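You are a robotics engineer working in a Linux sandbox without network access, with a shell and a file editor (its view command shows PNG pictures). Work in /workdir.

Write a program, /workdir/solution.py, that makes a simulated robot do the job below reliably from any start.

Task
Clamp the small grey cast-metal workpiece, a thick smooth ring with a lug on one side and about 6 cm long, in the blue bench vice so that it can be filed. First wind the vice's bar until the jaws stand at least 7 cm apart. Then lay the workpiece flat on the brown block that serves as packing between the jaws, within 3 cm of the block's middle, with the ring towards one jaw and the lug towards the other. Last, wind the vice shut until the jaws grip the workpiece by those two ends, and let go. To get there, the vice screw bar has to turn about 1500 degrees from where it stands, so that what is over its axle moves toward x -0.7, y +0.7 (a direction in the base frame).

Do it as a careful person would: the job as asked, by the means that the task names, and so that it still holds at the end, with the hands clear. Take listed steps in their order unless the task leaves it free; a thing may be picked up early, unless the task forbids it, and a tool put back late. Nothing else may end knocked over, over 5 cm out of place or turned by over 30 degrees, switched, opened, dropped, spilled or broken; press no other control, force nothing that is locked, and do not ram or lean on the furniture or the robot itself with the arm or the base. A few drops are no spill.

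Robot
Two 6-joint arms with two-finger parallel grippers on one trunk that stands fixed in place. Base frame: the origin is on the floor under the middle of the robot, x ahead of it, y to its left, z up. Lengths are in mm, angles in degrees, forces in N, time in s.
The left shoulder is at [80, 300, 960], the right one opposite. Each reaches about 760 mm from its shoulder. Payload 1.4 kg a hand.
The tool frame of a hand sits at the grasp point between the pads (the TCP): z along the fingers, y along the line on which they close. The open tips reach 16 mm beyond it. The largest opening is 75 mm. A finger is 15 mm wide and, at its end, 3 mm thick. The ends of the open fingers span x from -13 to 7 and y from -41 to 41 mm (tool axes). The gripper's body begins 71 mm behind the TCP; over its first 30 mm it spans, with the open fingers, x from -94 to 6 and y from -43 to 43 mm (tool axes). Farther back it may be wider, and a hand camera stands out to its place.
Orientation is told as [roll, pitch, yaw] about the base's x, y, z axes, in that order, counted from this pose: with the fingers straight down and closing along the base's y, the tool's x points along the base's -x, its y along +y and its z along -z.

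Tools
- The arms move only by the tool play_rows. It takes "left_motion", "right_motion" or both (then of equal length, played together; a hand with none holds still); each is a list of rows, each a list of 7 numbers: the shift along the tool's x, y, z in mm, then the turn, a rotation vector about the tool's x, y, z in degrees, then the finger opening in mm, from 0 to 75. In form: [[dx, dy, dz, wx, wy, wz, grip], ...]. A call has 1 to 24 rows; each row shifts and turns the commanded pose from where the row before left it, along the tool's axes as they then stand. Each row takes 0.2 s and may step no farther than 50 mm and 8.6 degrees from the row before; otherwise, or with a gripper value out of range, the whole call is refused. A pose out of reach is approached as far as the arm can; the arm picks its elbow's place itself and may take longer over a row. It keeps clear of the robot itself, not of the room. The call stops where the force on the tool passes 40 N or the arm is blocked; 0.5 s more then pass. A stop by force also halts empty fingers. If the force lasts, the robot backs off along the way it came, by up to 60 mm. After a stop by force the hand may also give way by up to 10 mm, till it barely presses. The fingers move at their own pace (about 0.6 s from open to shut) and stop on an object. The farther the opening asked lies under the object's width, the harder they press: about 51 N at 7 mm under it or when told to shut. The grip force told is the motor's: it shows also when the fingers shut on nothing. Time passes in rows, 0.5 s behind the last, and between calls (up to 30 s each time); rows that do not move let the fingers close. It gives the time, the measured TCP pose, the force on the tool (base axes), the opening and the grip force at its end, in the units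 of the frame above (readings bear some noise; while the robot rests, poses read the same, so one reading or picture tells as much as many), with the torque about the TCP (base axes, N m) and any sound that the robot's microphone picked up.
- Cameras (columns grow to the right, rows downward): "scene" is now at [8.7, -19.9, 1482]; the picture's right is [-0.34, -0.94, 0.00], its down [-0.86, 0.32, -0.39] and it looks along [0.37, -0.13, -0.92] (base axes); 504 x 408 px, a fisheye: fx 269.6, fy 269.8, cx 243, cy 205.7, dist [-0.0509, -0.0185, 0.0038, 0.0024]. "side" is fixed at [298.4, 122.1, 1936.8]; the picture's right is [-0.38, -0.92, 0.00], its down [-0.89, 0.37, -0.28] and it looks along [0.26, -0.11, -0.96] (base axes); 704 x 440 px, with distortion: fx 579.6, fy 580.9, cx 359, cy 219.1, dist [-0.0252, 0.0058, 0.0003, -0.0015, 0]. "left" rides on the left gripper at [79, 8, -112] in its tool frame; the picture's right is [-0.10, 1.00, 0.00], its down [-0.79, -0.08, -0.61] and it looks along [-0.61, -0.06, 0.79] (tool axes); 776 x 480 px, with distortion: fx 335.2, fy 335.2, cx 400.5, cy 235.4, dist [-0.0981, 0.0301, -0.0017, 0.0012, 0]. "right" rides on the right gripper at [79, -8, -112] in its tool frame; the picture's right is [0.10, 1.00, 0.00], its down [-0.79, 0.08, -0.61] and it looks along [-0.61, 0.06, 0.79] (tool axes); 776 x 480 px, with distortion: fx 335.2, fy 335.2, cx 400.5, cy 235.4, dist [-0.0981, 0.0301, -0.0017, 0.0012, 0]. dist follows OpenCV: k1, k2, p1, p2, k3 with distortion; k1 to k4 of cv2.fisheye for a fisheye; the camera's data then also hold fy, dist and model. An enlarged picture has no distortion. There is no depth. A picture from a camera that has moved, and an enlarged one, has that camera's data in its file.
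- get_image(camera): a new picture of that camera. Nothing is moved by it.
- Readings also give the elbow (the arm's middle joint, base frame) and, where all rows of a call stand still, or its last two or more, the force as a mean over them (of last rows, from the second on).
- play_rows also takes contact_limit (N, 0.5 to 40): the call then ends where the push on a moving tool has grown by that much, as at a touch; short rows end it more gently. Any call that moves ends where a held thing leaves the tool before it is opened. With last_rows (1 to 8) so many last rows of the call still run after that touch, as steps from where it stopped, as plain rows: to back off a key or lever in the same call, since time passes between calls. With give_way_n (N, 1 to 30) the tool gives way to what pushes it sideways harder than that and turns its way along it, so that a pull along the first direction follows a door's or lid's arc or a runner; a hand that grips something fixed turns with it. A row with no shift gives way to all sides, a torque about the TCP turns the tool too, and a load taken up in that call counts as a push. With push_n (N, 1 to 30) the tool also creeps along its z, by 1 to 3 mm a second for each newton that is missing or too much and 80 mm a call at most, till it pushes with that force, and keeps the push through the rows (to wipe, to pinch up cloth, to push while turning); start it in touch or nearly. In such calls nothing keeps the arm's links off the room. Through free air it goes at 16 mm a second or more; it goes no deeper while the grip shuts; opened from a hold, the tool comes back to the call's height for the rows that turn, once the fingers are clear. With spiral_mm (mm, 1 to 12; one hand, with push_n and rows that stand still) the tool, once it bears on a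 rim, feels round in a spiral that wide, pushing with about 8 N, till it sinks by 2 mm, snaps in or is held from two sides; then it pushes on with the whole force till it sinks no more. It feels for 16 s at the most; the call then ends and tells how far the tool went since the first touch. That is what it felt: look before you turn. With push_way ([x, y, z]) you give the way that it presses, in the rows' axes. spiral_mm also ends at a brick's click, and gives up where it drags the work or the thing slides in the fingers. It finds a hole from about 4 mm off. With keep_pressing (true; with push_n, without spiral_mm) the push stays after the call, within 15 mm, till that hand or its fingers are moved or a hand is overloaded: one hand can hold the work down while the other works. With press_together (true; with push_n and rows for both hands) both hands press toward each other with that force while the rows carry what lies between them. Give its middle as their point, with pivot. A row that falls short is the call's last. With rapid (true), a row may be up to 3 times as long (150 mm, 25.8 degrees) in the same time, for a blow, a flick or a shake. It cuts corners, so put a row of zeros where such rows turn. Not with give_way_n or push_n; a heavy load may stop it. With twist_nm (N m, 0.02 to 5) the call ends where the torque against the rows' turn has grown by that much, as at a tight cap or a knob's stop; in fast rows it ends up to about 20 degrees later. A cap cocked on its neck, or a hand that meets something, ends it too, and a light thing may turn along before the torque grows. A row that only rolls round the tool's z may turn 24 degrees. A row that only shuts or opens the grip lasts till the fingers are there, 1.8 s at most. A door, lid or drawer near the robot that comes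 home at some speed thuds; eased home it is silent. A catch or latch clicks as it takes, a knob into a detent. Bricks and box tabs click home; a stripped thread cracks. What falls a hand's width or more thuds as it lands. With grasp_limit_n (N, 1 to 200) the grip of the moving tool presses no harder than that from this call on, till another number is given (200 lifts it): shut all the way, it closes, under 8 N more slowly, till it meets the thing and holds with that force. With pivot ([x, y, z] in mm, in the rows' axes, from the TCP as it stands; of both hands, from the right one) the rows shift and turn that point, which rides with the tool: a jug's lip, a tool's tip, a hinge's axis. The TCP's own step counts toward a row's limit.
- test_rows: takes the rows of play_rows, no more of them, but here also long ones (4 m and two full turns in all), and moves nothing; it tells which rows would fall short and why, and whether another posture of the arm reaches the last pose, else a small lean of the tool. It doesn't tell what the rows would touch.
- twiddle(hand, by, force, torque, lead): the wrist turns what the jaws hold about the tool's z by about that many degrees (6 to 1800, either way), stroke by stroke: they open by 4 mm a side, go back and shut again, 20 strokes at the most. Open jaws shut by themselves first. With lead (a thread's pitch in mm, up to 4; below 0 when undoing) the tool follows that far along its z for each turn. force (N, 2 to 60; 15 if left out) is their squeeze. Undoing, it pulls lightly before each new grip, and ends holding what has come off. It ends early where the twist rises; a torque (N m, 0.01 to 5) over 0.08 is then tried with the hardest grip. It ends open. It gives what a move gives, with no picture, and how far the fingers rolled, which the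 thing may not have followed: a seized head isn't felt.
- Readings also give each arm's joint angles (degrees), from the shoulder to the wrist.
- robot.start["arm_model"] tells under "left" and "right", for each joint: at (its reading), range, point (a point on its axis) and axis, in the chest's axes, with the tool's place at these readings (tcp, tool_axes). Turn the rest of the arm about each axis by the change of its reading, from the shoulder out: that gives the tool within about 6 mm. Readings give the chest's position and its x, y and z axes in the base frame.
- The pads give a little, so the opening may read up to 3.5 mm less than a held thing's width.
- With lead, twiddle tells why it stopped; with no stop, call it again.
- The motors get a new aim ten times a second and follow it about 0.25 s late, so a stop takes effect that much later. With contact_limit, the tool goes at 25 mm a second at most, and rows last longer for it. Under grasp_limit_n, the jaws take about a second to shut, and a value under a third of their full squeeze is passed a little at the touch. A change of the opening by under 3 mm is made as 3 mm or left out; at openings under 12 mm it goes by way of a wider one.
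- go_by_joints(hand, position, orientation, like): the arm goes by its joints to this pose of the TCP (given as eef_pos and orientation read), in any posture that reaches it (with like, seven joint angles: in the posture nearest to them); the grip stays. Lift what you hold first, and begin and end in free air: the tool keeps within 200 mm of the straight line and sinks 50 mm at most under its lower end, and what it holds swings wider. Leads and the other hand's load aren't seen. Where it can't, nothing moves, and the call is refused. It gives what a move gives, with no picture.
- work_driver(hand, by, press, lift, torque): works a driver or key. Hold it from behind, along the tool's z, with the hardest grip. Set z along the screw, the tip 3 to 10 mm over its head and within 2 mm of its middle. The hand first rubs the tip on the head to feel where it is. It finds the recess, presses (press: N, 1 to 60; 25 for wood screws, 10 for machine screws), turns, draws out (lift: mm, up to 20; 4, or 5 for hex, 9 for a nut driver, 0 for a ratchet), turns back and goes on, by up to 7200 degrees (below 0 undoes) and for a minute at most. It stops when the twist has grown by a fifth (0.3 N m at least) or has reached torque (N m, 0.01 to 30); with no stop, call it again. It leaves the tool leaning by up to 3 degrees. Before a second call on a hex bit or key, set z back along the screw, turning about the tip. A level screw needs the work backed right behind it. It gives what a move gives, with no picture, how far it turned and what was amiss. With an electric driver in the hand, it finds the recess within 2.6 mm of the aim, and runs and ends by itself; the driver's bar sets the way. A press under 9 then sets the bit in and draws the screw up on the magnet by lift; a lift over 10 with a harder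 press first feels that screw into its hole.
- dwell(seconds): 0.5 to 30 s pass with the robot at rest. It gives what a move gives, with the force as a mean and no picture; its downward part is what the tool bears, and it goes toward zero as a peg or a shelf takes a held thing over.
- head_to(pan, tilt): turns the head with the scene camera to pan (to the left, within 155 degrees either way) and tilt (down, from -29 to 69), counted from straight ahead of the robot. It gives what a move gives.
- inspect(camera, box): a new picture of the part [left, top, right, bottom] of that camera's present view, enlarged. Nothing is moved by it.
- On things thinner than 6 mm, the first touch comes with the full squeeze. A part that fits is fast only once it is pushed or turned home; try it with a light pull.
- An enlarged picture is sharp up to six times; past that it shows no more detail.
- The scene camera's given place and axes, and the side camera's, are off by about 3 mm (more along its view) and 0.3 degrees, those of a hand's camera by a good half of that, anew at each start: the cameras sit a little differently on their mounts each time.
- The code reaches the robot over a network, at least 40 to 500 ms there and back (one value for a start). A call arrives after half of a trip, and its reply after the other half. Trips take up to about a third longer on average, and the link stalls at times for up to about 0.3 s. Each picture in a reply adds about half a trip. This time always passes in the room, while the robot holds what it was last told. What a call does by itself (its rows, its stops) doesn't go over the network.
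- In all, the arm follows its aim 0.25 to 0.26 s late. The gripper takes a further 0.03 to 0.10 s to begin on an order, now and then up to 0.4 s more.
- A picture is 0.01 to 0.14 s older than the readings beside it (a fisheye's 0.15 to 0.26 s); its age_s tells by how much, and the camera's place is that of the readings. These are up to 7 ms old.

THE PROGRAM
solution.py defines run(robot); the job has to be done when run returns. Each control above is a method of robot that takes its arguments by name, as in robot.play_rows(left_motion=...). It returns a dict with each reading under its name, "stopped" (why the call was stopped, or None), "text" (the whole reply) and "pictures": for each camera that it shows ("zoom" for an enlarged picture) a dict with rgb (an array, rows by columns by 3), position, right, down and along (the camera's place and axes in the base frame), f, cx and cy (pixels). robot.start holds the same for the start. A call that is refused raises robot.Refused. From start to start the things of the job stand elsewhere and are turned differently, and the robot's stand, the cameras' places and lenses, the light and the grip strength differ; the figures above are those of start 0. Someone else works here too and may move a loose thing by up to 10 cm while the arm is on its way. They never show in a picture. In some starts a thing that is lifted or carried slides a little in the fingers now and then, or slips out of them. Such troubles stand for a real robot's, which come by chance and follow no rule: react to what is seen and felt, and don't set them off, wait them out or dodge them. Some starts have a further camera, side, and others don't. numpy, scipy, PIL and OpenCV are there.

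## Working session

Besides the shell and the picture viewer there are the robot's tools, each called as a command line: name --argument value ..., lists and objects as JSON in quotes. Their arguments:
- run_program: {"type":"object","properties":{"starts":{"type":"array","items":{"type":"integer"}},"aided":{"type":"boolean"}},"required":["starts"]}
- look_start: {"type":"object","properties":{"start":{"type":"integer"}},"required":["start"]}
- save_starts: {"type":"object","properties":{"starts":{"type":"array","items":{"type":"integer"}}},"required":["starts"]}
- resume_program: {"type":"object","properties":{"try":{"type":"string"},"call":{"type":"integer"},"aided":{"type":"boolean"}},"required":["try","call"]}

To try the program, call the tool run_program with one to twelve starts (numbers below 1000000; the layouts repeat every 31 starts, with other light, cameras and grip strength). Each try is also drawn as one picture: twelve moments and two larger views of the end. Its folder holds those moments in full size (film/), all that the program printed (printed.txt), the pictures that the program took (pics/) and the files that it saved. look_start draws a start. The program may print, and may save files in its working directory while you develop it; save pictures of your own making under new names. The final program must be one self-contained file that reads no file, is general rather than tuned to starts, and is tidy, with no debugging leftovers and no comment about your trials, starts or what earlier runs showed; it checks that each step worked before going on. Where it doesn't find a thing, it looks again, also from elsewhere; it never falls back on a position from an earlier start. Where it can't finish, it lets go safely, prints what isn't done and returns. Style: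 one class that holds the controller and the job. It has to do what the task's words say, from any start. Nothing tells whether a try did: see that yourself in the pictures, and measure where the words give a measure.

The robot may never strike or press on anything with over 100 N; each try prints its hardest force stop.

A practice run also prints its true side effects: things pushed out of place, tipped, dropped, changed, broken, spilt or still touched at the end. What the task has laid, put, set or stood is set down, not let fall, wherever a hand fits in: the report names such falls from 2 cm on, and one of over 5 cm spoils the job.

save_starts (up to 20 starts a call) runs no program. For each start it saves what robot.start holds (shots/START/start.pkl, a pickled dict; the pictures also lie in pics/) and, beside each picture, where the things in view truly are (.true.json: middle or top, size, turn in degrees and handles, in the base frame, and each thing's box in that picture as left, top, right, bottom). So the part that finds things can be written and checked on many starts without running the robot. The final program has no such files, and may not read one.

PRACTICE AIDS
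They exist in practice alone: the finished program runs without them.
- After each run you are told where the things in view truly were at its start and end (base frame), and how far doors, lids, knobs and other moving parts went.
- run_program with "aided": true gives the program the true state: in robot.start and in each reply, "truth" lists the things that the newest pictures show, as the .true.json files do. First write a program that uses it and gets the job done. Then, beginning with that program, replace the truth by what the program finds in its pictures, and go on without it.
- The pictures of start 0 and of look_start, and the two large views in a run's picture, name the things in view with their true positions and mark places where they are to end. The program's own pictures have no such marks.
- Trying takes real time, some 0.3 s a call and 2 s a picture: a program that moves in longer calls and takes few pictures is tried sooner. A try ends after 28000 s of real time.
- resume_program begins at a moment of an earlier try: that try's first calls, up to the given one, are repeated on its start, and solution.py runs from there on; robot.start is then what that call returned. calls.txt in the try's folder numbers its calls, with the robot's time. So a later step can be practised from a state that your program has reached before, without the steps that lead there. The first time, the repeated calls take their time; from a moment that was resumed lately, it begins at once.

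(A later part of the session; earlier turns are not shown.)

```bash
cd /workdir && ls dev runs && cat dev/build.sh && wc -l dev/core.py dev/job.py && cat dev/job.py
```

```text
dev:
ba.pkl
ba.py
build.sh
core.py
e1.py
e2.py
ed.py
exp1.py
exp2.py
exp3.py
exp4.py
exp5.py
exp6.py
exp7.py
full.py
hook.py
job.py
kin.py
mv.py
off.py
t1.py
t2.py
t3.py
t4.py
t5.py
t6.py
t_blk.py
t_crank.py
t_fr.py
t_fr2.py
t_fr3.py
t_gap.py
t_geo.py
t_hand.py
t_k.py
t_lay.py
t_log.py
t_over.py
t_plan.py
t_reach.py
t_top.py
vis.py

runs:
003_start1
004_start1
005_start0
005_start13
005_start17
005_start2
005_start32
005_start5
006_start1
007_start1
008_start23
008_start26
008_start28
008_start4
008_start7
009_start4
010_start12
010_start4
010_start9
011_start1
012_start1
012_start13
013_start0
013_start12
013_start13
013_start2
013_start3
013_start6
014_start0
014_start13
014_start2
014_start6
015_start21
015_start4
#!/bin/bash
# build.sh            -> final file;  build.sh dev/expX.py -> with hook and that experiment's run()
cd /workdir
if [ -z "$1" ]; then cat dev/core.py dev/job.py > solution.py; else cat dev/core.py dev/job.py dev/hook.py "$1" > solution.py; fi
python3 -c "import ast;ast.parse(open('/workdir/solution.py').read())" && wc -l solution.py
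  713 dev/core.py
  701 dev/job.py
 1414 total


# --------------------------------------------------------------------------------------- job

class ViceJob:
    """The controller and the job."""

    def __init__(self, robot):
        self.robot = robot
        self.reading = robot.start
        chest = np.array(robot.start["chest position"])
        self.mount = {hand: chest + (60.0, -300.0 * MIRROR[hand], 0.0) for hand in HANDS}
        self.aim = {hand: self.read_joints(hand) for hand in HANDS}
        self.wish = dict(self.aim)
        self.lag = {hand: np.zeros(6) for hand in HANDS}
        self.held = {hand: None for hand in HANDS}
        self.opening = {hand: OPEN for hand in HANDS}
        self.home = {hand: PARKED.copy() for hand in HANDS}
        # What the readings miss: an offset for each joint and a shift of the arm's mount.
        self.error = {hand: np.zeros(9) for hand in HANDS}
        self.doubt = {hand: variances(1, 1, 1, 2.5, 2.5, 2.5, 4, 4, 4) for hand in HANDS}
        self.sighted_at = {hand: PARKED for hand in HANDS}
        self.scene = None
        self.vice = np.eye(4)
        self.scene_to_vice = np.eye(4)
        self.gap = 0.0
        self.bar = 0.0
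        self.crank, self.finger, self.depth = None, 0.0, 0.0
        self.piece, self.taken_from = None, None
        self.laid, self.clamped = False, False
        self.clutter, self.stages = None, []

    # ---------------------------------------------------------------------------- the arms

    def read_joints(self, hand):
        angles = np.array(self.reading[hand + "_joint angles"])[[0, 1, 3, 4, 5, 6]] - (0, 0, 0, 0, 90, 0)
        return angles * (MIRROR[hand], 1, 1, 1, MIRROR[hand], MIRROR[hand])

    def joints(self, hand):
        return self.read_joints(hand) + self.error[hand][:6]

    def target(self, hand):
        """The true joints at which the arm was last told to be."""
        return self.wish[hand] + self.error[hand][:6]

    def mount_pose(self, hand):
        return inverse(self.vice) @ shift(self.mount[hand] + self.error[hand][6:])

    def tool(self, hand, joints=None):
        return self.mount_pose(hand) @ forward(self.joints(hand) if joints is None else joints)

    def solve(self, hand, poses):
        return backward(inverse(self.mount_pose(hand)) @ poses)

    def softness(self, hand, joints):
        """The degrees that each joint gives for each newton of push along each of the vice's axes."""
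        nudged = self.tool(hand, joints[..., None, :] + np.degrees(1e-4) * np.eye(6))[..., :3, 3]
        levers = (nudged - self.tool(hand, joints)[..., None, :3, 3]) / 1e-4 / 1000.0
        return np.degrees(levers / STIFFNESS[:, None])

    def push(self, hand):
        """The force that the tool exerts, as the joints' giving tells it."""
        giving = self.aim[hand] - self.read_joints(hand)
        return np.linalg.lstsq(self.softness(hand, self.joints(hand)), giving, rcond=None)[0]

    def room_in_joints(self, hand, joints):
        return np.minimum(joint_room(joints), joint_room(joints - self.error[hand][:6]) + 2.0)

    def move(self, hand, path, speed=40.0, opening=None, rest=0):
        """Go through these true joint postures at no more than speed mm a row."""
        if opening is not None:
            self.opening[hand] = float(opening)
        wishes = np.atleast_2d(path) - self.error[hand][:6]
        aims = np.clip(backward(displaced(forward(wishes), self.lag[hand])), JOINT_LOW, JOINT_HIGH)
        aims = self.paced(np.vstack([self.aim[hand], aims]), speed)
        self.wish[hand] = wishes[-1]
        aims = np.vstack([aims] + [aims[-1]] * rest)
        poses = forward(aims)
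        steps = six_of(inverse(poses[:-1]) @ poses[1:])
        for first in range(0, len(steps), 24):
            rows = [[*step.tolist(), self.opening[hand]] for step in steps[first:first + 24]]
            self.reading = self.robot.play_rows(**{hand + "_motion": rows})
            self.aim[hand] = aims[first + len(rows)]
            if self.reading["stopped"]:
                self.aim[hand] = self.wish[hand] = self.read_joints(hand)
                self.lag[hand] = np.zeros(6)
                raise RuntimeError(self.reading["stopped"])

    @staticmethod
    def paced(postures, speed):
        """The same path in even steps, each of which fits into one row."""
        fine = np.vstack([postures[:1]] + [np.linspace(start, end, int(np.abs(end - start).max()) + 2)[1:]
                                           for start, end in zip(postures, postures[1:])])
        poses = forward(fine)
        steps = six_of(inverse(poses[:-1]) @ poses[1:])
        effort = np.max([np.linalg.norm(steps[:, :3], axis=1) / speed, np.linalg.norm(steps[:, 3:], axis=1) / 8.0,
                         np.abs(np.diff(fine, axis=0)).max(1) / 8.0], axis=0)
        spent = np.concatenate([[0.0], np.cumsum(effort + 1e-9)])
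        marks = np.linspace(0.0, spent[-1], int(spent[-1]) + 2)
        return np.stack([np.interp(marks, spent, joint) for joint in fine.T], axis=1)

    def slide(self, hand, pose, speed=15.0):
        """Take the tool straight to this pose in the vice frame."""
        self.move(hand, self.solve(hand, straight(self.tool(hand, self.target(hand)), pose)), speed)

    def approach(self, hand, pose, parts=(0.45, 0.75), tolerance=2.0, tries=4):
        """Slide to this pose in stages, leading the soft arm by as much as it last trailed; gives the miss in mm."""
        start, goal = self.tool(hand), self.tool(hand, self.solve(hand, pose))
        for number, part in enumerate([*parts] + [1.0] * tries):
            self.lag[hand] = difference(forward(self.aim[hand]), forward(self.read_joints(hand)))
            self.wish[hand] = self.read_joints(hand)
            self.slide(hand, displaced(start, part * difference(pose, start)), 9.0)
            miss = np.linalg.norm(difference(goal, self.tool(hand)) * (1, 1, 1, 2, 2, 2))
            if number >= len(parts) and not tolerance < miss < BLOCKED:
                break
        return miss

    def raised(self, hand, poses, height):
        """These poses swung up by the shoulder alone, which is never out of reach."""
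        joints = self.solve(hand, poses)
        angle = np.degrees(height / np.linalg.norm(forward(joints)[..., :3, 3], axis=-1))
        return self.tool(hand, joints - np.multiply.outer(angle, np.eye(6)[1]))

    def set_opening(self, hand, opening):
        self.move(hand, self.target(hand), opening=opening, rest=1)

    def surroundings(self):
        """All that a travelling hand keeps away from, with room for low things on the bench and tall ones beside it."""
        swept = cylinder(BAR_HALF + 3, -6, 6, count=12)[:, ::-1] + hub_at(self.gap)
        blocks = [corners((BENCH_EDGE, 900), (-190, 1500), (-900, 25)), swept,
                  corners((60, 900), (-1000, -190), (-900, 135)), corners((330, 900), (-1000, 1500), (0, 320))]
        return vice_pieces(self.gap) + [solid(points, "wood", "room") for points in blocks] + self.trunk()

    def trunk(self):
        height = self.mount["left"][2]
        blocks = [corners((-120, 115), (-380, 380), (0, height - 60)), corners((-120, 10), (-60, 60), (0, height + 600))]
        return placed([solid(points, "steel", "robot") for points in blocks], inverse(self.vice))

    def body_balls(self, hand, joints, opening):
        """Middles in the vice frame and radii of balls that make up the hand and the forearm."""
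        balls = hand_balls(hand, opening)
        if self.held[hand] is not None:
            load = np.c_[apply(self.held[hand], WORKPIECE_BALLS[:, :3]), WORKPIECE_BALLS[:, 3]]
            balls = np.vstack([hand_balls(hand, 2 * RING_RADIUS), load])
        elbow, wrist, _ = arm_points(joints)
        arm = np.stack([elbow + part * (wrist - elbow) for part in (0.0, 0.25, 0.5, 0.75, 1.0)], axis=-2)
        middles = np.concatenate([apply(forward(joints), balls[:, :3]), arm], axis=-2)
        return apply(self.mount_pose(hand), middles), np.concatenate([balls[:, 3], np.full(5, 42.0)])

    def clearance(self, hand, joints, opening, pieces):
        middles, radii = self.body_balls(hand, joints, opening)
        return (np.minimum(distance_to(pieces, middles), self.from_clutter(middles)) - radii).min(-1)

    def from_clutter(self, points):
        """The distance of each point from the loose things on the bench."""
        if self.clutter is None:
            return np.full(points.shape[:-1], 1e3)
        corner, step, distances = self.clutter
        cells = np.clip(((points[..., :2] - corner) / step).round().astype(int), 0, len(distances) - 1)
        aside, above = distances[cells[..., 1], cells[..., 0]], points[..., 2] - CLUTTER_HEIGHT
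        return np.where(aside > 0, np.hypot(aside, np.maximum(above, 0.0)), above)

    def route(self, hand, goal):
        """The shortest clear way through the joints to this posture, over raised and folded postures if need be."""
        pieces, opening = self.surroundings(), self.opening[hand]
        stops = [self.target(hand), goal]
        for end in stops[:2]:
            stops += [end - (0, up, 0, 0, 0, 0) for up in (8, 20, 35)] + [np.append(end[0], PARKED[1:])]
            stops += [self.solve(hand, self.tool(hand, end) @ shift((0.0, 0.0, -back))) for back in (40, 90)]
            raised = [shift(up * UP) @ self.tool(hand, end) for up in (50, 110)]
            stops += [self.solve(hand, pose @ shift((0.0, 0.0, -back))) for pose in raised for back in (0, 40)]
        stops = stops[:2] + [stop for stop in stops[2:] if joint_room(stop) > 0]
        ends = np.array(stops[:2])
        room_at_ends = self.clearance(hand, ends, opening, pieces)

        def crowding(leg):
            from_ends = np.linalg.norm(forward(leg)[:, None, :3, 3] - forward(ends)[:, :3, 3], axis=2)
            needed = np.minimum((room_at_ends - 3.0 + 0.15 * from_ends).min(1), 30.0)
            return max((needed - self.clearance(hand, leg, opening, pieces)).max(), 0.0)

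        queue, done = [(0.0, True, [0])], set()
        while True:
            cost, checked, way = heapq.heappop(queue)
            if way[-1] in done:
                continue
            if not checked:
                penalty = 100.0 * crowding(np.linspace(stops[way[-2]], stops[way[-1]], 24))
                heapq.heappush(queue, (cost + penalty, True, way))
            elif way[-1] == 1:
                if cost > 2000.0:
                    raise RuntimeError(f"the {hand} arm has no clear way")
                return np.array([stops[stop] for stop in way[1:]])
            else:
                done.add(way[-1])
                for stop in set(range(len(stops))) - done:
                    length = np.abs(stops[stop] - stops[way[-1]]).max() + 3.0
                    heapq.heappush(queue, (cost + length, False, way + [stop]))

    def travel(self, hand, goal, speed=45.0):
        """Go to this posture by a clear way."""
        way = self.route(hand, goal)
        self.lag[hand] = np.zeros(6)
        self.move(hand, way, speed)

    def park(self, hand):
        self.travel(hand, self.home[hand])

    def fold_arms(self):
        """From the start: shut the fingers, draw back, then go up and out of the scene camera's way."""
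        for hand in HANDS:
            start, self.home[hand][0] = self.tool(hand), self.joints(hand)[0]
            outward = (start[:3, 3] - self.mount[hand]) * (1.0, 1.0, 0.0)
            back = -unit(outward) * np.clip(np.linalg.norm(outward) - 230.0, 0.0, 70.0)
            poses = np.array([shift(back + 10.0 * UP) @ start, shift(back + 110.0 * UP) @ start])
            self.set_opening(hand, 0.0)
            self.move(hand, np.vstack([self.solve(hand, poses), self.home[hand]]))

    # ------------------------------------------------------------------------------- looking

    def turn_head(self, pan, tilt):
        self.reading = self.robot.head_to(pan=float(pan), tilt=float(np.clip(tilt, 0.0, 68.0)))
        self.scene = view_of(self.robot.get_image(camera="scene")["pictures"]["scene"])

    def enlarge(self, pixel, half):
        """An enlarged view about this pixel of the scene camera, with the arms marked as hiding what is behind them."""
        size = np.array(self.scene["hidden"].shape[::-1])
        pixel = np.clip(pixel, half, size - half - 1)
        box = [int(value) for value in (*(pixel - half), *(pixel + half))]
        view = view_of(self.robot.inspect(camera="scene", box=box)["pictures"]["zoom"])
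        back = inverse(camera_pose(view)) @ self.vice
        for hand in HANDS:
            middles, radii = self.body_balls(hand, self.joints(hand), self.opening[hand])
            hulls = [apply(self.tool(hand), hull) for hull in hand_hulls(self.opening[hand])]
            hulls += [middle + radius * np.vstack([circle(1.0, 8), np.eye(3), -np.eye(3)])
                      for middle, radius in zip(middles, radii) if radius > 0]
            hide(view, [apply(back, hull) for hull in hulls], 0.008)
        return view

    def look_at(self, point, half):
        """An enlarged view of what lies within half mm of this point, and the camera's pose in the vice frame."""
        local = apply(inverse(self.scene_to_vice @ camera_pose(self.scene)), [point])[0]
        pixels = np.clip(self.scene["f"] * half / np.linalg.norm(local), len(self.scene["hidden"][0]) / 12, 150)
        view = self.enlarge(project(self.scene, local), pixels)
        return view, self.scene_to_vice @ camera_pose(view)

    def adopt_vice(self, view, camera, gap):
        self.scene_to_vice, self.gap = camera @ inverse(camera_pose(view)), gap
        seen = inverse(self.scene_to_vice)
        self.vice = flat_pose(*apply(seen, [(0, 0, 70)])[0] - (0, 0, 70), heading(seen[:3, 0]))

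    def find_vice(self):
        for pan, tilt in ((8, 45), (35, 40), (-25, 40), (8, 25), (70, 45), (-60, 45)):
            self.turn_head(pan, tilt)
            for pixel in vice_candidates(self.scene):
< truncated lines 343-520 >
...T]), axis=1) > 42.0
                before_bar = hub_at(0.0)[0] - gaps[:, None] - middles[..., 0] - radii
                room = min((distance_to(vice_pieces(0.0)[len(FIXED_HALF):], middles + np.outer(gaps, (1, 0, 0))[:, None])
                            - radii).min(), (distance_to(others, middles) - radii).min(), before_bar[:, shank].min())
                score = min(score, room / 10.0) + (rotation[0] @ FINGER_AXIS - 1.0)
                if score > best[0]:
                    best = (score, hand, rotation)
        if best[1] is None:
            raise RuntimeError("neither hand can go round the vice's screw")
        return best[1:]

    def reach_for_bar(self):
        """Put the shut fingertips through the bar's plane, midway between its two arms."""
        hand, rotation = self.crank
        self.finger = wrap(self.bar + 90.0, 180.0)
        self.bar = self.finger + 90.0
        self.set_opening(hand, 0.0)
        for back, angle in ((CRANK_STANDOFF, 0.0), (CRANK_STANDOFF, self.finger)):
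            stand = self.crank_poses(rotation, angle, self.gap, back)[0]
            self.travel(hand, self.solve(hand, stand))
            self.sight_vice(hand)
        self.approach(hand, stand, (), 3.0)
        self.slide(hand, self.crank_poses(rotation, self.finger, self.gap)[0])

    def bar_and_gap(self, finger):
        """Where the bar and the jaw stand once the fingertips have come round to this angle."""
        bar = np.clip(self.bar, finger + CRANK_LEAD, finger + 180.0 - CRANK_LEAD)
        return bar, self.gap + (bar - self.bar) / DEGREES_PER_MM

    def push_bar(self, by, twist):
        """Take the fingertips round the screw, leaning on the bar with this twist (N m); gives the twist felt."""
        hand, rotation = self.crank
        angles = self.finger + np.linspace(0.0, by, int(abs(by) / 5) + 2)[1:]
        joints = self.solve(hand, self.crank_poses(rotation, angles, self.bar_and_gap(angles)[1]))
        force = 1000.0 / CRANK_RADIUS * (twist * spoke(angles + 90.0) + 0.6 * abs(twist) * (spoke(angles) + (1, 0, 0)))
        self.lag[hand] = np.zeros(6)
        self.move(hand, joints + np.einsum("njk,nk->nj", self.softness(hand, joints), force), 22.0)
        spot = apply(self.tool(hand), [CRANK_POINT])[0] - hub_at(self.gap)
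        self.finger = angles[-1] + wrap(np.degrees(np.arctan2(spot[1], spot[2])) - angles[-1])
        self.bar, self.gap = self.bar_and_gap(self.finger)
        return np.cross(self.push(hand), spot)[0] / 1000.0

    def wind(self, by):
        """Turn the bar by this much or till it won't go on, and measure the vice again; tells whether it was blocked."""
        hand, rotation = self.crank
        self.reach_for_bar()
        sense, goal, twist, blocked = np.sign(by), self.bar + by, 0.0, False
        for stroke in range(int(abs(by) / 25) + 8):
            gently = stroke in (1, 2) or (sense < 0 and self.gap < GRIPPED + 3.0)
            step = min(40.0 if gently else 100.0, sense * (goal - self.bar)) if stroke else 90.0 - CRANK_LEAD
            if blocked or step < 6.0:
                break
            before = self.finger
            felt = sense * self.push_bar(sense * step, sense * twist)
            short = step - sense * (self.finger - before)
            blocked = short > 55.0 or (twist == MOST_TWIST and short > 0.7 * step)
            twist = np.clip(twist + 0.5 * (felt - twist), 0.0, MOST_TWIST)
        self.push_bar(0.0, 0.0)
        self.push_bar(0.5 * (self.bar - 90.0 - self.finger), 0.0)
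        self.slide(hand, self.crank_poses(rotation, self.finger, self.gap, CRANK_STANDOFF)[0])
        self.park(hand)
        expected = self.gap
        self.measure_vice()
        if blocked and abs(self.gap - GRIPPED) > 2.0:
            self.depth = max(self.depth - 3.0, -9.0)
        elif sense * (expected - self.gap) > 2.5:
            self.depth = min(self.depth + 3.0, 9.0)
        return blocked

    def open_vice(self):
        """Wind the jaws well apart and leave the bar level, out of the hands' way."""
        by = (WIDE - self.gap) * DEGREES_PER_MM
        self.wind(by - wrap(self.bar + by - 90.0, 180.0))

    def shut_vice(self):
        """Wind the jaws onto the workpiece; it is clamped once a fresh push no longer turns the bar."""
        gap, bar = self.gap, self.bar
        blocked = self.wind((GRIPPED - 4.0 - gap) * DEGREES_PER_MM)
        still = abs(self.gap - gap) < 1.0 and abs(wrap(self.bar - bar, 180.0)) < 15.0
        self.clamped = blocked and still and abs(self.gap - GRIPPED) < 2.0
        self.laid = self.gap > GRIPPED - 2.0

    # ------------------------------------------------------------- planning the workpiece's moves

    def pose_costs(self, hand, poses, opening):
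        """For each tool pose, how tight it is for the joints, the reach and the things about; endless if it won't do."""
        joints = self.solve(hand, poses)
        costs, possible = np.full(joints.shape[:-1], np.inf), self.room_in_joints(hand, joints) > 0.1
        joints = joints[possible]
        slack = (UPPER_ARM + FOREARM) * (1.0 - np.cos(np.radians(joints[:, 2] - ELBOW_STRAIGHT) / 2))
        room = joint_room(joints + (0, 0, 1, 0, 0, 0) * np.maximum(90.0 - joints[:, 2:3], 0.0))
        clear = self.clearance(hand, joints, opening, self.fixtures())
        tightness = 8.0 * np.exp(-slack / 7.0) + 8.0 * np.exp(-room / 5.0) + 20.0 * np.exp(-np.maximum(clear, 0) / 3.0)
        costs[possible] = np.where(clear > 2.5, tightness, np.inf)
        return costs

    def station_table(self, place, offset=0.0):
        """For each hand, azimuth and tilt: the cost of pinching the ring at this place, and the fingertips' lift."""
        azimuths, tilts = np.meshgrid(AZIMUTHS + offset, TILTS, indexing="ij")
        costs = np.full((len(LIFTS), len(HANDS), *tilts.shape), np.inf)
        parts = np.array([0.2, 0.5, 1.0])[:, None]
        for (level, lift), (side, hand) in itertools.product(enumerate(LIFTS), enumerate(HANDS)):
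            poses = pinch_pose(place, azimuths, tilts, lift)
            cost = self.pose_costs(hand, poses, AJAR) + 0.8 * (lift - LIFTS[0]) + np.abs(tilts - 30.0) / 25.0
            cells = np.isfinite(cost)
            poses = poses[cells]
            cost[cells] += 0.4 * self.pose_costs(hand, shift(parts[..., None] * drawn_back(poses)) @ poses, AJAR).max(0)
            cost[cells] += 0.4 * self.pose_costs(hand, self.raised(hand, poses, parts * CARRY), 36.0).max(0)
            costs[level, side] = cost
        return costs.min(0), np.array(LIFTS)[costs.argmin(0)]

    def lying_costs(self, place):
        """For each yaw, how tightly the workpiece would lie at this place."""
        points = apply(frame(turn_about(2, AZIMUTHS), place + 7.0 * UP), WORKPIECE_POINTS)
        walls = [piece for piece in vice_pieces(self.gap) if piece["part"] != "block"]
        room = np.minimum(distance_to(walls, points), self.from_clutter(points)).min(1)
        brink = 0.0 if place[2] else 0.2 * max(BENCH_EDGE + 70.0 - place[0], 0.0)
        return np.where(room > 4.5, brink + 10.0 * np.exp(-np.maximum(room, 0) / 4.0), np.inf)

    def plan_move(self):
        """The first pick and put of the cheapest series that leaves the workpiece along the screw on the block.

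        Also gives that series' cost, and for each free place on the bench the usual cost from there on.
        """
        offset = (LUG_END + EAR_END) / 2
        on_block = [(np.array([-self.gap / 2 - sense * offset, y, BLOCK_TOP]), (1 - sense) * len(AZIMUTHS) // 4)
                    for y in (0.0, 14.0, -14.0) for sense in (1, -1)]
        places = [place for place, _ in on_block] + self.stages
        tables = [self.station_table(place) for place in places]
        yaw = heading(self.piece[:3, 0])
        here = self.station_table(self.piece[:3, 3], yaw)
        # Axes: place, hand, the workpiece's yaw, the hand's azimuth from that yaw, tilt.
        steps = np.arange(len(AZIMUTHS))
        stations = np.array([table[0] for table in tables])[:, :, (steps[:, None] + steps) % len(steps)]
        skew = np.abs(wrap(AZIMUTHS, 180.0))[:, None]
        pinching = 10.0 + np.where(skew < 51.0, np.maximum(skew - 25.0, 0.0) ** 2 / 90.0, np.inf)
        tipping = np.abs(TILTS[:, None] - TILTS)
        tipping = np.where(tipping < 14.0, 0.25 * tipping, np.inf)
        lying = np.array([self.lying_costs(place) for place in places])
        onward = np.full(lying.shape, np.inf)
        for number, (place, goal) in enumerate(on_block):
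            onward[number, goal] = 0.1 * abs(place[1]) + 1.5 * (goal > 0)
        for _ in range(5):
            putting = stations + (lying + onward)[:, None, :, None, None]
            carrying = pinching + (putting.min((0, 2))[..., None, :] + tipping).min(-1)
            onward = np.minimum(onward, (stations + carrying[:, None]).min((1, 3, 4)))
        totals = here[0] + carrying
        side, turned, lean = first = np.unravel_index(totals.argmin(), totals.shape)
        choices = putting[:, side, :, turned] + tipping[lean]
        number, laid, put_lean = np.unravel_index(choices.argmin(), choices.shape)
        second = (side, (laid + turned) % len(steps), put_lean)
        pick = Station(HANDS[side], self.piece[:3, 3], yaw + AZIMUTHS[turned], TILTS[lean], here[1][first])
        put = Station(HANDS[side], places[number], AZIMUTHS[second[1]], TILTS[put_lean], tables[number][1][second])
        return pick, put, AZIMUTHS[laid], totals.min(), np.minimum(onward[len(on_block):], 150.0).mean(1)

    # ------------------------------------------------------------------------ moving the workpiece

    def pick_up(self, station):
        hand = station.hand
        pose = pinch_pose(*station[1:])
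        self.opening[hand] = AJAR
        self.travel(hand, self.solve(hand, shift(drawn_back(pose)) @ pose))
        seen = self.sight_workpiece(hand)
        if np.linalg.norm(seen[:3, 3] - self.piece[:3, 3]) > 12.0:
            raise RuntimeError("the workpiece has been moved")
        pose = pinch_pose(seen[:3, 3], *station[2:])
        if self.approach(hand, pose) > BLOCKED:
            raise RuntimeError("the fingers did not get round the ring")
        held = inverse(self.tool(hand)) @ seen
        self.set_opening(hand, 0.0)
        if not 28.0 < self.reading[hand + "_finger_gap"] < 42.0:
            self.set_opening(hand, AJAR)
            raise RuntimeError("the fingers did not shut on the ring")
        self.held[hand] = shift((0.0, -held[1, 3], 0.0)) @ held
        self.taken_from = (station, heading(seen[:3, 0]))
        self.lag[hand] = np.zeros(6)
        self.slide(hand, self.raised(hand, pose, CARRY), 9.0)

    def setting_pose(self, station, yaw):
        """The tool's pose that sets the workpiece, as it sits in the fingers, on the station's place at this yaw."""
        pose, held = pinch_pose(*station[1:]), self.held[station.hand]
        pose = frame(turn_about(2, yaw - heading((pose @ held)[:3, 0]))) @ pose
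        ring = apply(pose @ held, [UP * RING_HEIGHT / 2])[0]
        lowest = min(apply(pose @ held, WORKPIECE_POINTS)[:, 2].min() - 0.6,
                     apply(pose, [TIP_CORNER])[0, 2] - station.lift + 1.0)
        return shift(station.place - (*ring[:2], lowest)) @ pose

    def put_down(self, station, yaw):
        hand, pose = station.hand, self.setting_pose(station, yaw)
        self.travel(hand, self.solve(hand, self.raised(hand, pose, CARRY)), 25.0)
        self.sight_vice(hand)
        if self.reading[hand + "_finger_gap"] < 20.0:
            raise RuntimeError("the workpiece has slipped out of the fingers")
        self.approach(hand, self.raised(hand, pose, 0.85 * CARRY), (), 3.0, 3)
        if self.approach(hand, pose, (0.35, 0.65), tries=1) > 16.0 and station is not self.taken_from[0]:
            self.slide(hand, self.raised(hand, pose, CARRY))
            raise RuntimeError("the workpiece did not go down onto its place")
        laid = self.tool(hand) @ self.held[hand]
        self.held[hand] = None
        self.set_opening(hand, AJAR)
        self.piece = flat_pose(*apply(laid, [UP * RING_HEIGHT / 2])[0, :2], station.place[2], heading(laid[:3, 0]))
        self.slide(hand, shift(drawn_back(pose)) @ pose, 9.0)

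    def is_laid(self):
        """Whether the workpiece lies on the block, near its middle and along the screw."""
        middle = apply(self.piece, [((LUG_END + EAR_END) / 2, 0.0, 0.0)])[0]
        off = middle - (BLOCK_FROM_JAW - self.gap, 0.0, BLOCK_TOP)
        return np.linalg.norm(off) < 27.0 and abs(off[2]) < 6.0 and abs(wrap(heading(self.piece[:3, 0]), 180.0)) < 10.0

    def move_workpiece(self):
        """Bring the workpiece one move nearer to lying on the block."""
        self.find_workpiece()
        self.laid = self.is_laid()
        if not self.laid:
            self.survey_bench()
            pick, put, yaw, cost, _ = self.plan_move()
            if np.isinf(cost):
                raise RuntimeError("the workpiece lies out of reach")
            self.pick_up(pick)
            self.put_down(put, yaw)

    # ----------------------------------------------------------------------------- the whole job

    def withdraw(self):
        """Set down what a hand still holds, and bring both arms back to rest."""
        for hand in HANDS:
            if self.held[hand] is not None and self.reading[hand + "_finger_gap"] > 20.0:
                self.put_down(*self.taken_from)
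            self.held[hand] = None
            if np.abs(self.target(hand) - self.home[hand]).max() > 10.0:
                if self.clearance(hand, self.joints(hand), self.opening[hand], self.fixtures()) < 12.0:
                    self.slide(hand, shift(drawn_back(self.tool(hand))) @ self.tool(hand), 9.0)
                self.park(hand)

    def next_step(self):
        """What has to be done next, as words and as a method."""
        if self.crank is None:
            return "finding the vice", self.get_ready
        if self.laid:
            return "winding the vice shut", self.shut_vice
        if self.gap < WIDE - 3.0:
            return "winding the vice open", self.open_vice
        return "laying the workpiece on the block", self.move_workpiece

    def get_ready(self):
        self.find_vice()
        self.crank = self.plan_crank()

    def run(self):
        self.fold_arms()
        unsure = False
        for _ in range(24):
            try:
                self.withdraw()
                if self.clamped:
                    print("The workpiece is clamped in the vice.")
                    return
                if unsure and self.crank:
                    self.measure_vice()
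                unsure = True
                self.next_step()[1]()
                unsure = False
            except (RuntimeError, self.robot.Refused) as trouble:
                print(f"Trouble while {self.next_step()[0]}: {trouble}")
        self.withdraw()
        print(f"Not done: {self.next_step()[0]}, and what comes after it.")


def run(robot):
    ViceJob(robot).run()
```

```bash
cd /workdir && sed -n 245,440p dev/job.py
```

```text
    def adopt_vice(self, view, camera, gap):
        self.scene_to_vice, self.gap = camera @ inverse(camera_pose(view)), gap
        seen = inverse(self.scene_to_vice)
        self.vice = flat_pose(*apply(seen, [(0, 0, 70)])[0] - (0, 0, 70), heading(seen[:3, 0]))

    def find_vice(self):
        for pan, tilt in ((8, 45), (35, 40), (-25, 40), (8, 25), (70, 45), (-60, 45)):
            self.turn_head(pan, tilt)
            for pixel in vice_candidates(self.scene):
                view = self.enlarge(pixel, 0.22 * self.scene["f"])
                camera, gap, found = search_vice(view)
                if found > 0.62:
                    self.adopt_vice(view, camera, gap)
                    sight = apply(self.vice, [(60.0, 110.0, 40.0)])[0] - self.scene["position"]
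                    self.turn_head(heading(sight), np.degrees(np.arcsin(-unit(sight)[2])))
                    self.clear_the_view()
                    view, camera = self.look_at((0.0, 0.0, 65.0), 150.0)
                    fits = [fit_vice(view, camera, gap + wider, None, True) for wider in (-5.0, 0.0, 5.0)]
                    camera, gap, found = max(fits, key=lambda fit: fit[2])
                    if found > 0.62:
                        self.adopt_vice(view, camera, gap)
                        self.bar = find_bar(view, camera, gap)[0]
                        return
        raise RuntimeError("the vice was not found")

    def clear_the_view(self):
        """Swing the parked arms outward till they hide neither the vice nor the bench beside it."""
        eye = apply(inverse(self.vice), [self.scene["position"]])
        watched = np.vstack([corners((0, 350), (-100, 400), (0,)), corners((-170,), (-90, 90), (-30, 130))])
        cone = [solid(np.vstack([eye, watched]), "wood", "sight")]
        for hand in HANDS:
            homes = self.home[hand] + np.outer(np.arange(0, 81, 10), (-MIRROR[hand], 0, 0, 0, 0, 0))
            homes = homes[np.abs(homes[:, 0]) <= max(80, abs(homes[0, 0]))]
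            free = np.minimum(self.clearance(hand, homes, AJAR, cone), 10.0)
            if free.argmax() > 0:
                self.home[hand] = homes[free.argmax()]
                self.park(hand)

    def measure_vice(self):
        """Look at the jaws' opening and the bar's angle again."""
        view, camera = self.look_at((-15.0, 0.0, 65.0), 150.0)
        fits = [fit_vice(view, camera, gap, None, False) for gap in self.gap + np.arange(-9.0, 9.1, 4.5)]
        if max(fit[2] for fit in fits) < 0.65:
            fits += [fit_vice(view, camera, gap, None, False) for gap in np.arange(44.0, 83.0, 4.0)]
        camera, gap, found = max(fits, key=lambda fit: fit[2])
        if found < 0.5:
            raise RuntimeError("the vice's opening could not be measured")
        self.gap, self.bar = gap, find_bar(view, camera, gap)[0]

    def hand_view(self, hand):
        """A picture of the hand's camera with the fingers marked, and the camera's pose in the tool frame."""
        view = view_of(self.robot.get_image(camera=hand)["pictures"][hand])
        rotation = Rotation.from_euler("xyz", self.reading[hand + "_orientation"], degrees=True).as_matrix()
        on_tool = inverse(frame(rotation @ turn_about(1, 180.0), self.reading[hand + "_eef_pos"])) @ camera_pose(view)
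        hide(view, [apply(inverse(on_tool), hull) for hull in hand_hulls(self.reading[hand + "_finger_gap"])], 0.03)
        return view, on_tool

    def camera_model(self, hand, on_tool):
        """The hand camera's pose in the vice frame, and how it moves with each of the arm's errors."""
        def pose(error):
            mount = inverse(self.vice) @ shift(self.mount[hand] + error[6:])
            return mount @ forward(self.read_joints(hand) + error[:6]) @ on_tool
        camera = pose(self.error[hand])
        slope = [six_of(inverse(camera) @ pose(self.error[hand] + 0.01 * axis)) / 0.01 for axis in np.eye(9)]
        return camera, np.array(slope).T

    def correct_errors(self, hand, slope, miss, information, looseness):
        """Kalman step on the arm's errors, given a measured miss, the information on it and the landmark's own doubt."""
        information = np.linalg.solve(np.eye(6) + information @ looseness, information)
        self.doubt[hand] = np.linalg.inv(np.linalg.inv(self.doubt[hand]) + slope.T @ information @ slope)
        self.error[hand] = self.error[hand] + self.doubt[hand] @ slope.T @ information @ miss

    def sight_vice(self, hand):
        """Take a picture with the hand's camera and learn from the vice in it where the hand truly is."""
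        view, on_tool = self.hand_view(hand)
        moved = min(np.linalg.norm(self.read_joints(hand) - self.sighted_at[hand]) / 60.0, 1.0)
        self.doubt[hand] = self.doubt[hand] + moved * variances(0.1, 0.2, 0.2, 0.5, 0.5, 0.5, 1.5, 1.5, 1.5)
        self.sighted_at[hand] = self.read_joints(hand)
        camera, slope = self.camera_model(hand, on_tool)
        masked = dict(view, hidden=view["hidden"].copy())
        if self.held[hand] is not None:
            hide(masked, [apply(inverse(on_tool) @ self.held[hand], WORKPIECE_POINTS)], 0.03)
        seen, information, found = fit_hand_camera(masked, camera, slope @ self.doubt[hand] @ slope.T, self.fixtures())
        if found > 0.55:
            self.correct_errors(hand, slope, six_of(inverse(camera) @ seen), information,
                                variances(0.5, 0.5, 0.5, 0.1, 0.1, 0.1))
        return view, on_tool

    def fixtures(self):
        return vice_pieces(self.gap, self.bar) + BENCH

    def sight_workpiece(self, hand):
        """Where the workpiece lies as this hand sees it; it serves as a landmark for the arm's errors, too."""
        view, on_tool = self.sight_vice(hand)
        camera, slope = self.camera_model(hand, on_tool)
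        slope = -lever_matrix(inverse(self.piece) @ camera) @ slope
        looseness = variances(2.5, 2.5, 1.0, 0.3, 0.3, 1.5)
        spread = slope @ self.doubt[hand] @ slope.T + looseness
        reach = min(3.0 * np.sqrt(spread[:3, :3].trace() / 3) + 4.0, 36.0)
        seen = track_workpiece(view, camera, self.piece, reach, spread, self.fixtures())
        if seen.ring < 0.6:
            raise RuntimeError("the workpiece is not where it was seen")
        self.correct_errors(hand, slope, six_of(inverse(self.piece) @ seen.pose), seen.information, looseness)
        pose = self.tool(hand) @ on_tool @ inverse(camera) @ seen.pose
        middle = apply(pose, [UP * RING_HEIGHT / 2])[0]
        return flat_pose(*middle - UP * RING_HEIGHT / 2, heading(pose[:3, 0]))

    def peek(self, place):
        """A hand camera's view of this place with the camera's pose in the vice frame, or None if no hand gets there."""
        azimuths, tilts = np.meshgrid(AZIMUTHS, TILTS)
        poses = pinch_pose(place, azimuths, tilts, 0.0)
        poses = shift(2.0 * drawn_back(poses)) @ poses
        costs = np.array([self.pose_costs(hand, poses, 0.0) + tilts / 5.0 for hand in HANDS])
        if np.isinf(costs.min()):
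            return None
        side, *cell = np.unravel_index(costs.argmin(), costs.shape)
        hand = HANDS[side]
        self.travel(hand, self.solve(hand, poses[tuple(cell)]))
        view, on_tool = self.sight_vice(hand)
        camera = self.tool(hand) @ on_tool
        self.park(hand)
        return view, camera

    def find_workpiece(self):
        """Look for the workpiece where it last was, then all over the bench and on the block, then with the hands."""
        places = [np.array([x, y, 0.0]) for x in (90.0, 280.0) for y in (-130.0, 180.0, 370.0, 560.0)]
        places.append(np.array([-self.gap / 2, 0.0, BLOCK_TOP]))
        last = np.array([60.0, 120.0, 0.0]) if self.piece is None else self.piece[:3, 3]
        places.sort(key=lambda place: np.linalg.norm(place - last))
        for close, place in itertools.product((False, True), places):
            look = self.peek(place) if close else self.look_at(place + 10.0 * UP, 125.0)
            seen = self.spot_workpiece(*look, place) if look else None
            if seen and seen.ring > 0.65 and seen.lug > 0.5:
                self.piece = seen.pose
                return
        raise RuntimeError("the workpiece was not found")

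    def spot_workpiece(self, view, camera, place):
        candidates = ring_candidates(view, camera, place, 55.0 if place[2] else 150.0, place[2], 3)
        return best_of([search_workpiece(view, camera, ring, self.fixtures()) for ring in candidates], shift(place))

    def survey_bench(self):
        """Map the other loose things, which differ from the wood in tint, and choose free places to set the workpiece on."""
        middle, half, step = np.array([130.0, 200.0]), 380.0, 2.0
        view, camera = self.look_at((*middle, 0.0), 300.0)
        back = inverse(camera)
        hide(view, [apply(back, piece["points"]) for piece in vice_pieces(self.gap, self.bar)], 0.008)
        open_to_view = top_view(view, camera, middle, half, step, 8.0)[2]
        hide(view, [apply(back @ self.piece, WORKPIECE_POINTS)], 0.005)
        layers, points, visible = top_view(view, camera, middle, half, step, 8.0)
        on_bench = distance_to(BENCH, points - 40.0 * UP) < -6.0
        tint = cv2.GaussianBlur(layers[..., 0], (0, 0), 1.0)
        tint -= np.median(tint[visible & on_bench])
        taken = ((tint > 0.028) | (tint < -0.055)) & visible & on_bench
        taken = cv2.morphologyEx(taken.astype(np.uint8), cv2.MORPH_OPEN, np.ones((3, 3), np.uint8))
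        self.clutter = (middle - half, step, step * cv2.distanceTransform(1 - taken, cv2.DIST_L2, 5))
        free = (open_to_view & on_bench & (taken == 0)).astype(np.uint8)
        room = np.minimum(step * cv2.distanceTransform(free, cv2.DIST_L2, 5), distance_to(vice_pieces(self.gap), points))
        reach = np.min([np.linalg.norm(points - self.mount_pose(hand)[:3, 3], axis=-1) for hand in HANDS], axis=0)
        badness = np.maximum(reach, 560.0) + 0.3 * np.linalg.norm(points, axis=-1) + np.maximum(62.0 - room, 0.0)
        badness[room < 28.0] = np.inf
        self.stages = []
        while len(self.stages) < 16 and np.isfinite(badness.min()):
            self.stages.append(points.reshape(-1, 3)[badness.argmin()] * (1.0, 1.0, 0.0))
            badness[np.linalg.norm(points - self.stages[-1], axis=-1) < 24.0] = np.inf

    # ------------------------------------------------------------------------------- winding

    def crank_poses(self, rotation, angles, gaps, back=0.0):
        """Tool poses with the shut fingertips through the bar's plane, at these angles about the screw."""
        angles, gaps = np.broadcast_arrays(np.atleast_1d(angles), gaps)
        spot = hub_at(0.0) + np.outer(gaps + back - self.depth, (-1.0, 0.0, 0.0)) + CRANK_RADIUS * spoke(angles)
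        return frame(rotation, spot - rotation @ CRANK_POINT)

    def plan_crank(self):
        """The hand, and its fixed turn in the vice frame, that goes round the screw with the most room."""
        angles, gaps = corners(np.arange(0, 360, 30), (48.0, 80.0)).T
        others, best = BENCH + self.trunk(), (0.0, None, None)
        for hand, azimuth, tilt, roll in itertools.product(HANDS, range(-30, 31, 10), range(60, 101, 10), range(-90, 91, 15)):
            rotation = hand_turn(azimuth, tilt, roll)
            poses = self.crank_poses(rotation, angles, gaps)
            joints = self.solve(hand, np.vstack([poses, self.crank_poses(rotation, angles, gaps, CRANK_STANDOFF)]))
            score = min(joint_room(joints).min() / 12.0, joint_room(joints - (0, 0, 15, 0, 0, 0)).min() / 5.0,
                        (90.0 - np.abs(joints[:, 4]).max()) / 25.0, 1.2)
            if score > best[0]:
                middles, radii = self.body_balls(hand, joints[:len(poses)], 0.0)
                shank = np.linalg.norm(middles[0] - apply(poses[0], [CRANK_POINT]), axis=1) > 42.0
                before_bar = hub_at(0.0)[0] - gaps[:, None] - middles[..., 0] - radii
                room = min((distance_to(vice_pieces(0.0)[len(FIXED_HALF):], middles + np.outer(gaps, (1, 0, 0))[:, None])
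                            - radii).min(), (distance_to(others, middles) - radii).min(), before_bar[:, shank].min())
                score = min(score, room / 10.0) + (rotation[0] @ FINGER_AXIS - 1.0)
                if score > best[0]:
                    best = (score, hand, rotation)
        if best[1] is None:
            raise RuntimeError("neither hand can go round the vice's screw")
```

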